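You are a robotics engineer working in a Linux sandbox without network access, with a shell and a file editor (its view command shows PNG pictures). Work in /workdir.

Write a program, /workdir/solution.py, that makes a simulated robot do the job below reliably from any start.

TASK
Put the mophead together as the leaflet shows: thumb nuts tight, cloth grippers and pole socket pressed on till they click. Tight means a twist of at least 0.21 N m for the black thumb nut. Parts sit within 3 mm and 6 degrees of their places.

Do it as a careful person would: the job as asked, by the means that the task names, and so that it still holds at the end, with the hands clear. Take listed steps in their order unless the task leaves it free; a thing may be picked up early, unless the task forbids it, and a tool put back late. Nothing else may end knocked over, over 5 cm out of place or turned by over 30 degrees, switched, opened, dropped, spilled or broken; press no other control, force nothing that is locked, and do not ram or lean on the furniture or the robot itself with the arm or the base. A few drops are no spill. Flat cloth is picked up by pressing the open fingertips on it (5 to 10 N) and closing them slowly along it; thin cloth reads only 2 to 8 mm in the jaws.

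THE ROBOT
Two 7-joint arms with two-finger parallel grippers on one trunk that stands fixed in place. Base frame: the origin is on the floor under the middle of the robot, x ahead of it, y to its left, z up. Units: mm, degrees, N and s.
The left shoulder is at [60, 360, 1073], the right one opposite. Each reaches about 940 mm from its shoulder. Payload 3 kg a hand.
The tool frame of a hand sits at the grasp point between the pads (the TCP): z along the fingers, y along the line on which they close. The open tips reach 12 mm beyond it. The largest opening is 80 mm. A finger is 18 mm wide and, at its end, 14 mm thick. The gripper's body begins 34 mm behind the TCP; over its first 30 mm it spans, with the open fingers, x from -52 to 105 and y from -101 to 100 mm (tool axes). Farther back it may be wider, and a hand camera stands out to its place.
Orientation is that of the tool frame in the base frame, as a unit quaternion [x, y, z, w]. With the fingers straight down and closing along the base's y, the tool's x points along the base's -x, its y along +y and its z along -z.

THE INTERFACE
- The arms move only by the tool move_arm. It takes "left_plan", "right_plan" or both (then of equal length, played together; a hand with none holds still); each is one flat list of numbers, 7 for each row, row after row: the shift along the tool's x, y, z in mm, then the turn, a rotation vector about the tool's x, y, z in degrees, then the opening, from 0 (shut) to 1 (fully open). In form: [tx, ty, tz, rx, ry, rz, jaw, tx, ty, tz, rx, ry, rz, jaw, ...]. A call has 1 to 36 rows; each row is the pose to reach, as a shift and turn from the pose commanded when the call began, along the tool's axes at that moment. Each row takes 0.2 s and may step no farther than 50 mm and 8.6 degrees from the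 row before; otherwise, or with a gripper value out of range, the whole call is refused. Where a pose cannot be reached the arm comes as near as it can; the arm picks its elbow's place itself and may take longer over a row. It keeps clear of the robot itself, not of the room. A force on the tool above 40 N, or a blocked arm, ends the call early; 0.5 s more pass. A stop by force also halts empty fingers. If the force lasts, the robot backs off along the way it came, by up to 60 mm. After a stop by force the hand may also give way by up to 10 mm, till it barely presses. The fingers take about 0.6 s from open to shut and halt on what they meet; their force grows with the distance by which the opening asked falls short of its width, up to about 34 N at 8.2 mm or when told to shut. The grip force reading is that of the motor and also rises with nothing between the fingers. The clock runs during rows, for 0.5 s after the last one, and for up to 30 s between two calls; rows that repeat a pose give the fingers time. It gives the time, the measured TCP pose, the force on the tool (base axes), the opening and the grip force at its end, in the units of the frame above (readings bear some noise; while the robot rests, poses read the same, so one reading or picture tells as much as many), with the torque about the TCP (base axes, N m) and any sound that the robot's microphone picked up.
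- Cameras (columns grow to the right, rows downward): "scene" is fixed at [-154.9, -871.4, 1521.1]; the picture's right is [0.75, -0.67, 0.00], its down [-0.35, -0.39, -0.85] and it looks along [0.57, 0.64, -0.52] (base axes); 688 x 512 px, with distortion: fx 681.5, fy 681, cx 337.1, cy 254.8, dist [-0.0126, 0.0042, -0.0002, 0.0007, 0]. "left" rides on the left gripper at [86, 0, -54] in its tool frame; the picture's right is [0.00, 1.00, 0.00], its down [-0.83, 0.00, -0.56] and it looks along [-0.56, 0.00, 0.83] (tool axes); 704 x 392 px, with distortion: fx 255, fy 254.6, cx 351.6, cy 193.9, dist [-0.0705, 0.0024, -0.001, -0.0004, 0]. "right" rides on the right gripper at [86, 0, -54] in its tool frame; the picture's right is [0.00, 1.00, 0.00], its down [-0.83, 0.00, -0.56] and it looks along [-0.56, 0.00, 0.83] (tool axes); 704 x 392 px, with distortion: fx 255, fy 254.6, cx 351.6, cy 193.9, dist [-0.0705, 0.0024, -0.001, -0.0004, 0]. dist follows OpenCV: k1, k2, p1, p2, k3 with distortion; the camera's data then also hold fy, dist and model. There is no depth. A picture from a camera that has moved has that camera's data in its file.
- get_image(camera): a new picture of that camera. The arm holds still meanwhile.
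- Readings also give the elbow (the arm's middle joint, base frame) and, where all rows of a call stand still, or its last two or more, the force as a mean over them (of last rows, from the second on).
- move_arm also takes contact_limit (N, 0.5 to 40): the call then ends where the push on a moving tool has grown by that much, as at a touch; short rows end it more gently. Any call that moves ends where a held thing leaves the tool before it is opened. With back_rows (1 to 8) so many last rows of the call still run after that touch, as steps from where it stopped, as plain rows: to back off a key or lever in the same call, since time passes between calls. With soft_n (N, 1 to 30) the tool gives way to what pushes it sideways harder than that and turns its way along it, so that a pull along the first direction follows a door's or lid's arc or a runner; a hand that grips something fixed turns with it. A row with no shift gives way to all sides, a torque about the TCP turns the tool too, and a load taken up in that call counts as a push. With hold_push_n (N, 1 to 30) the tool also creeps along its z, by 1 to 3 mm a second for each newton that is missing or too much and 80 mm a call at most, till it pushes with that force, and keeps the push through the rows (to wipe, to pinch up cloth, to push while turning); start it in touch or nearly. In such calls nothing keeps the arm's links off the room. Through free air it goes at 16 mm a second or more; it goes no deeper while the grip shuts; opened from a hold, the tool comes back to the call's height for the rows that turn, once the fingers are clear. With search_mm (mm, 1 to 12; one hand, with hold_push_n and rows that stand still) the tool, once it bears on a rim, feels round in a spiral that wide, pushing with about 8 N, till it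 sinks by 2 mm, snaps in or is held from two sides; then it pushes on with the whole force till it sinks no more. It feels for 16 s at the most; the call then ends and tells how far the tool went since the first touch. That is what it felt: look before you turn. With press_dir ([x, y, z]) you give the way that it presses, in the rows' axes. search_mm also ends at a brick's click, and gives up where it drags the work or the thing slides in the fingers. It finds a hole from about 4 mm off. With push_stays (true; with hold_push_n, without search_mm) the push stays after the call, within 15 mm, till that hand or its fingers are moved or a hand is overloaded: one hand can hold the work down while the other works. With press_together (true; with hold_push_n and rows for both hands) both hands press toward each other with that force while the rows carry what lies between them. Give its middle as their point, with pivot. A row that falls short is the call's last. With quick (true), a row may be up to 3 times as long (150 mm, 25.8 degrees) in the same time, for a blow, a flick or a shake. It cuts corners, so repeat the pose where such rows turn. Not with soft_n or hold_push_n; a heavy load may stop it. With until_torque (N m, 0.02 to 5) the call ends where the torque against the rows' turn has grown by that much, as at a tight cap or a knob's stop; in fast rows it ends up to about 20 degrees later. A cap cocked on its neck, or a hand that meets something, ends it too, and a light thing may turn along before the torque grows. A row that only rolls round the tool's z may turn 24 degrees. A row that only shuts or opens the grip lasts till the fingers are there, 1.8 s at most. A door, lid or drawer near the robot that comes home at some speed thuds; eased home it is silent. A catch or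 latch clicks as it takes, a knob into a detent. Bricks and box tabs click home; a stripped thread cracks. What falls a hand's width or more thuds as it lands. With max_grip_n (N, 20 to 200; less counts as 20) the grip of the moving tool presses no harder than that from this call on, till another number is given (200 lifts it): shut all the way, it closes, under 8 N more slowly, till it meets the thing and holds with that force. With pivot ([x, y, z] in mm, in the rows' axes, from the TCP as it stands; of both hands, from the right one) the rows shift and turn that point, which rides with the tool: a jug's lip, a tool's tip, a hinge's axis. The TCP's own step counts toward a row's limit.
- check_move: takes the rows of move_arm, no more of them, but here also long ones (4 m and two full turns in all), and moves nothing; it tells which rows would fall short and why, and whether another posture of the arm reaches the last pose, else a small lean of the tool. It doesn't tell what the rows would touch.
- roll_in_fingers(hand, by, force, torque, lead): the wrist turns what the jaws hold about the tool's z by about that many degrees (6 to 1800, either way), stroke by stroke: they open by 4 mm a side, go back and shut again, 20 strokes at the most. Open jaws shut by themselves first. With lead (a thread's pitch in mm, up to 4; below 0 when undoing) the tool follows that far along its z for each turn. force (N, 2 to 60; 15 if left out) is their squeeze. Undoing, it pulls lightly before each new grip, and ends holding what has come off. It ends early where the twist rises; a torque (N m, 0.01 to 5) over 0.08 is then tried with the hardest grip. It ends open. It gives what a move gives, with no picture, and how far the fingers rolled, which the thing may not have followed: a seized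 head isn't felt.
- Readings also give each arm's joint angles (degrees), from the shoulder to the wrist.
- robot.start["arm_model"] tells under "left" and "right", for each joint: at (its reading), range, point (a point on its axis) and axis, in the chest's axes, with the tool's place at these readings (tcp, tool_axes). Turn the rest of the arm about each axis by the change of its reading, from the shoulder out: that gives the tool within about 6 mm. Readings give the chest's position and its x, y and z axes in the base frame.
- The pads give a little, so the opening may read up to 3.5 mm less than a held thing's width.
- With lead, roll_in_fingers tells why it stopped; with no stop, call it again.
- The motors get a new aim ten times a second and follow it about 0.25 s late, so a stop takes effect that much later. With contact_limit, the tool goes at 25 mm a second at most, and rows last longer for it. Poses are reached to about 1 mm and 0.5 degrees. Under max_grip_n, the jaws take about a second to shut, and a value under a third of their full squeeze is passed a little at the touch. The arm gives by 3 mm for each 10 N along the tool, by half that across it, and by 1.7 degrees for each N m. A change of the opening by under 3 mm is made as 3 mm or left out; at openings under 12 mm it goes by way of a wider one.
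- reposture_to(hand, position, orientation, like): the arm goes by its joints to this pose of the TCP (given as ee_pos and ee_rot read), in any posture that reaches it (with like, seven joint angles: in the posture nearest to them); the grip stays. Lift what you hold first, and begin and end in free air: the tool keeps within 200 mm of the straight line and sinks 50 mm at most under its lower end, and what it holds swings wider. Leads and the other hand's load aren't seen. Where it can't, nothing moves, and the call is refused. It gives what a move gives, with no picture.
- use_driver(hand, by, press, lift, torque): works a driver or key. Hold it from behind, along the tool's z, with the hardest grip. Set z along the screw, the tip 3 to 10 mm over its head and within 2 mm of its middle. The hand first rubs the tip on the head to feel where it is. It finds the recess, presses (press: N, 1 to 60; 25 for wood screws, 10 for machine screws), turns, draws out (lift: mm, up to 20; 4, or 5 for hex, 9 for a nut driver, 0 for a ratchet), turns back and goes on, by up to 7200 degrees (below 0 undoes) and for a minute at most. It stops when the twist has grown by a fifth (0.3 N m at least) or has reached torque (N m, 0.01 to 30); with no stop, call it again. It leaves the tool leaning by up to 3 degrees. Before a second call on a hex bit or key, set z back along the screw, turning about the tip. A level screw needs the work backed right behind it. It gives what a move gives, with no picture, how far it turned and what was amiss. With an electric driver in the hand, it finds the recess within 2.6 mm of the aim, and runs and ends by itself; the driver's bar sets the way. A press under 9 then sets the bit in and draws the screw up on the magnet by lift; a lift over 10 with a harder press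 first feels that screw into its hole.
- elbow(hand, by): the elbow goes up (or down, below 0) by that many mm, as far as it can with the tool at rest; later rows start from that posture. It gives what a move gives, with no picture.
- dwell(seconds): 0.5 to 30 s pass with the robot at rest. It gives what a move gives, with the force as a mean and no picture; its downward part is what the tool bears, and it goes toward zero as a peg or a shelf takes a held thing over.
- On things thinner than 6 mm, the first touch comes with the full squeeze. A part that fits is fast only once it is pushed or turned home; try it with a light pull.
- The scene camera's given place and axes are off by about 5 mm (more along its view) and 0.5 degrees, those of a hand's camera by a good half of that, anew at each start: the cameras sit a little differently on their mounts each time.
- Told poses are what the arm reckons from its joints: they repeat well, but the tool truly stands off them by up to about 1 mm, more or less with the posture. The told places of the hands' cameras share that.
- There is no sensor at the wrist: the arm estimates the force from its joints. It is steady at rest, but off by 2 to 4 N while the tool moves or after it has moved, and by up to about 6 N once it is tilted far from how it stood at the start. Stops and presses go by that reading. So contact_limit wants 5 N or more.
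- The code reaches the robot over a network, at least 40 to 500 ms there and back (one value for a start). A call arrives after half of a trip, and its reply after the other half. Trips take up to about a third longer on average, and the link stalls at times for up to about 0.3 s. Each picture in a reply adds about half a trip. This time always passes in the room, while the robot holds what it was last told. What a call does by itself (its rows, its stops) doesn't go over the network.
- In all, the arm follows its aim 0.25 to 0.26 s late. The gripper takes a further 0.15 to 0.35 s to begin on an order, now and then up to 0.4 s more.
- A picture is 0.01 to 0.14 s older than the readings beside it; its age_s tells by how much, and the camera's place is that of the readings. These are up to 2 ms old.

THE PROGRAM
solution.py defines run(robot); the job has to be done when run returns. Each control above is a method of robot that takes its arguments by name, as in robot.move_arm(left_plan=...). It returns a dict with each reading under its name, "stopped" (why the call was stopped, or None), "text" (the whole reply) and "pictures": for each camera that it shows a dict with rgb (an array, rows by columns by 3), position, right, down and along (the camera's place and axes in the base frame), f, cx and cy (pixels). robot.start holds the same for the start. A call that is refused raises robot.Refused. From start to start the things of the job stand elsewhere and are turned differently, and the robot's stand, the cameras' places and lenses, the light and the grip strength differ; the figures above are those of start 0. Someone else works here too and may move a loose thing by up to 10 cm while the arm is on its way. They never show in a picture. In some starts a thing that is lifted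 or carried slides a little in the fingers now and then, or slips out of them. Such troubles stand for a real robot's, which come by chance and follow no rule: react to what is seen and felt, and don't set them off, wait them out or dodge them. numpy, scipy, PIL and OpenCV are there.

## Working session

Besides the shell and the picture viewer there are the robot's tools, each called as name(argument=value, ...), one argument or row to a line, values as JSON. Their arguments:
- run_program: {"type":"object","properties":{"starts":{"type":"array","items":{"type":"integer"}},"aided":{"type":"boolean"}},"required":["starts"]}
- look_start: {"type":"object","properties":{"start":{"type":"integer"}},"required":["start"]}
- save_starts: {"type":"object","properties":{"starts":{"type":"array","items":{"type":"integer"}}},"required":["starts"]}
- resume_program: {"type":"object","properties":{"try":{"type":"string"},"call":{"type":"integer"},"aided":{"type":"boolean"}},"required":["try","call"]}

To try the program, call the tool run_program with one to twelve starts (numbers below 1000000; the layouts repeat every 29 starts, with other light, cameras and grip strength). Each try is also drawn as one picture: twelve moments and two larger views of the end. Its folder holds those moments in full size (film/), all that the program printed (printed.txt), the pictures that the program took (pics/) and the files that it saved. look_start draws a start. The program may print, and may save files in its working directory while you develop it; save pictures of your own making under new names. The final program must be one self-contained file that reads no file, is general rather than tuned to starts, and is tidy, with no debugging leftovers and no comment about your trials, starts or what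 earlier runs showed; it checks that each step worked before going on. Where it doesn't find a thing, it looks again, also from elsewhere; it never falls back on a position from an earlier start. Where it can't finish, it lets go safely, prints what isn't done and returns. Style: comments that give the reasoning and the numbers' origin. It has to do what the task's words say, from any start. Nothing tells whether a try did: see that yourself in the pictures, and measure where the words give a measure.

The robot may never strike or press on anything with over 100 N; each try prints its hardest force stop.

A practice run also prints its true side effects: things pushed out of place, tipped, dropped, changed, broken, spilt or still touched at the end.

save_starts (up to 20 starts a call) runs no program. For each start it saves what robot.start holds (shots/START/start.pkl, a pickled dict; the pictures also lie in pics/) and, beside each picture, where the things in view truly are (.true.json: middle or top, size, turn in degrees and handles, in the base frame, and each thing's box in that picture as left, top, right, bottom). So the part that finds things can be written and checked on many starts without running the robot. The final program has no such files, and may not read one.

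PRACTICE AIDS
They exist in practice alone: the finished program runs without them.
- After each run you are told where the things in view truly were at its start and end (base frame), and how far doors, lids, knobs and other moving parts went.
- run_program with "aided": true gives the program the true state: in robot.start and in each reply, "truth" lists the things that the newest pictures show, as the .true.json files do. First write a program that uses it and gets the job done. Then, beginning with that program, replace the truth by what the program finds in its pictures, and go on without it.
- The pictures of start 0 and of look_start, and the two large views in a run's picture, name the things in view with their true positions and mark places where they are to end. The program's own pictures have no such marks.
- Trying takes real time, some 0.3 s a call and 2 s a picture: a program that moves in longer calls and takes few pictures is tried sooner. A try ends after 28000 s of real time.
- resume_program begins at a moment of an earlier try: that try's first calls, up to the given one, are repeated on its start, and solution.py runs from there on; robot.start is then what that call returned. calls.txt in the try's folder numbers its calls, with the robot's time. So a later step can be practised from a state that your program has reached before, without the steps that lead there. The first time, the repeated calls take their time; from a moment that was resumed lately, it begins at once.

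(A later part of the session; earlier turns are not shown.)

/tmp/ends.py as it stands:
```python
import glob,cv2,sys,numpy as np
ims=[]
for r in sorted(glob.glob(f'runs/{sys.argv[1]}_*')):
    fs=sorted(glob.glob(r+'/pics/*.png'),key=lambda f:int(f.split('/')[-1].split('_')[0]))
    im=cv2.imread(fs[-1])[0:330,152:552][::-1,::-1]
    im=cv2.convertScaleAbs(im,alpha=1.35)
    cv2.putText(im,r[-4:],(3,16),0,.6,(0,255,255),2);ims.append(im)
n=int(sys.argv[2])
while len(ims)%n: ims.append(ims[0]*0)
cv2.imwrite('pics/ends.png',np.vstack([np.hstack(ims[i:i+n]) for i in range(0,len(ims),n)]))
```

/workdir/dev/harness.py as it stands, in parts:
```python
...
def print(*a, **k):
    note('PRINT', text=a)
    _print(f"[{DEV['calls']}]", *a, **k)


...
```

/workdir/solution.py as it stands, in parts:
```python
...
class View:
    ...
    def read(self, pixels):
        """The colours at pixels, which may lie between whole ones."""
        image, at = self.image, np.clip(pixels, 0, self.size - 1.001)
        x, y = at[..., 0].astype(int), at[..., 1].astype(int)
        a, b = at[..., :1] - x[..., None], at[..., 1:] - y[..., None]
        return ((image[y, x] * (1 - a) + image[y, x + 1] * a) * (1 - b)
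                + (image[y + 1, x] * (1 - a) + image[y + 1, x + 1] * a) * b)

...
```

```bash
cd /workdir && md5sum solution.py runs/037_start1044/solution.py runs/039_start1072/solution.py && python /tmp/ends.py 039 4
echo "--- events"; cat runs/03[789]_*/printed.txt | sed -E 's/(left|right) hand/hand/' | sort | uniq -c | sort -rn
echo "tries with a slip:"; grep -l "slipped" runs/03[789]_*/printed.txt | wc -l; echo "slips:"; cat runs/03[789]_*/printed.txt | grep -c slipped
echo "--- tidiness"; awk 'length>120' solution.py | wc -l; grep -n -E "open\(|pickle|truth|imwrite|TODO|DEV|debug|trial|start [0-9]" solution.py; grep -n "print(" solution.py | cut -c1-130
python - <<'E'
import ast,re,collections
s=open('/workdir/solution.py').read();t=ast.parse(s)
names=[n.name for n in ast.walk(t) if isinstance(n,(ast.FunctionDef,ast.ClassDef))]+[x.id for n in t.body if isinstance(n,ast.Assign) for g in n.targets for x in ast.walk(g) if isinstance(x,ast.Name)]
print('unused:',[n for n in names if len(re.findall(r'\b'+n+r'\b',s))<2])
E
```

```text
75d66afb2fad35495497f1f80373509b  solution.py
75d66afb2fad35495497f1f80373509b  runs/037_start1044/solution.py
75d66afb2fad35495497f1f80373509b  runs/039_start1072/solution.py
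--- events
     29 The mophead is put together.
      5 Looking again: the jaws closed to 0.0 mm where the cloth gripper was.
      3 Looking again: the plate slipped out of the hand.
      2 Looking again: the post slipped out of the hand.
      2 Looking again: the nut slipped out of the hand.
      2 Looking again: the cloth gripper slipped out of the hand.
      2 Looking again: the cloth gripper does not go into its place.
      1 Looking again: the socket slipped out of the hand.
      1 Looking again: the socket is not where it was seen.
      1 Looking again: the nut has slid in the jaws.
      1 Looking again: the jaws closed to 0.0 mm where the nut was.
      1 Looking again: the hand met something on its way down to the socket.
      1 Looking again: the frame is not where it was seen.
      1 Looking again: the cloth gripper is not where it was seen.
tries with a slip:
8
slips:
10
--- tidiness
0
1754:                print(f"Looking again: {trouble}.")
1765:            print("Not done: " + ", ".join(seat.kind for seat in steps) if steps else "The mophead is put together.")
unused: []
```

View /workdir/pics/ends.png

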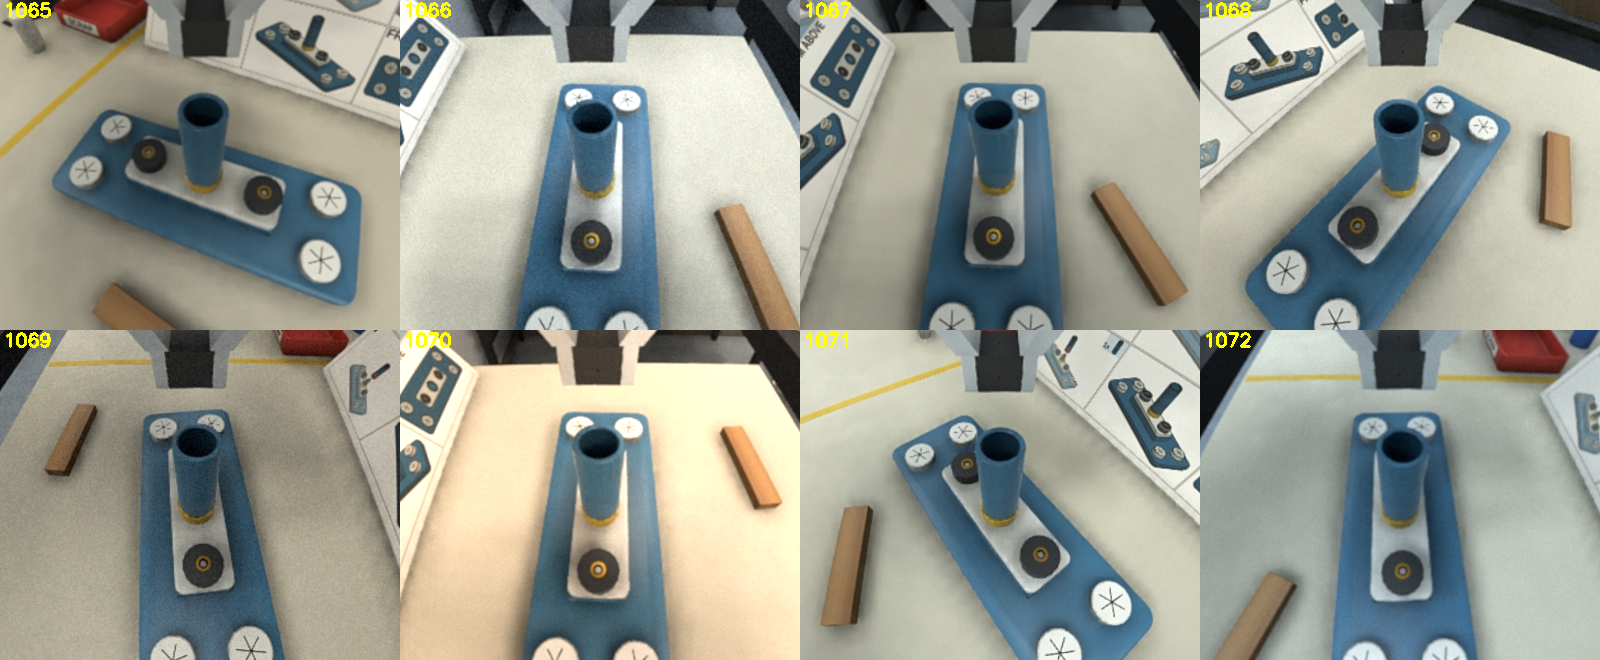

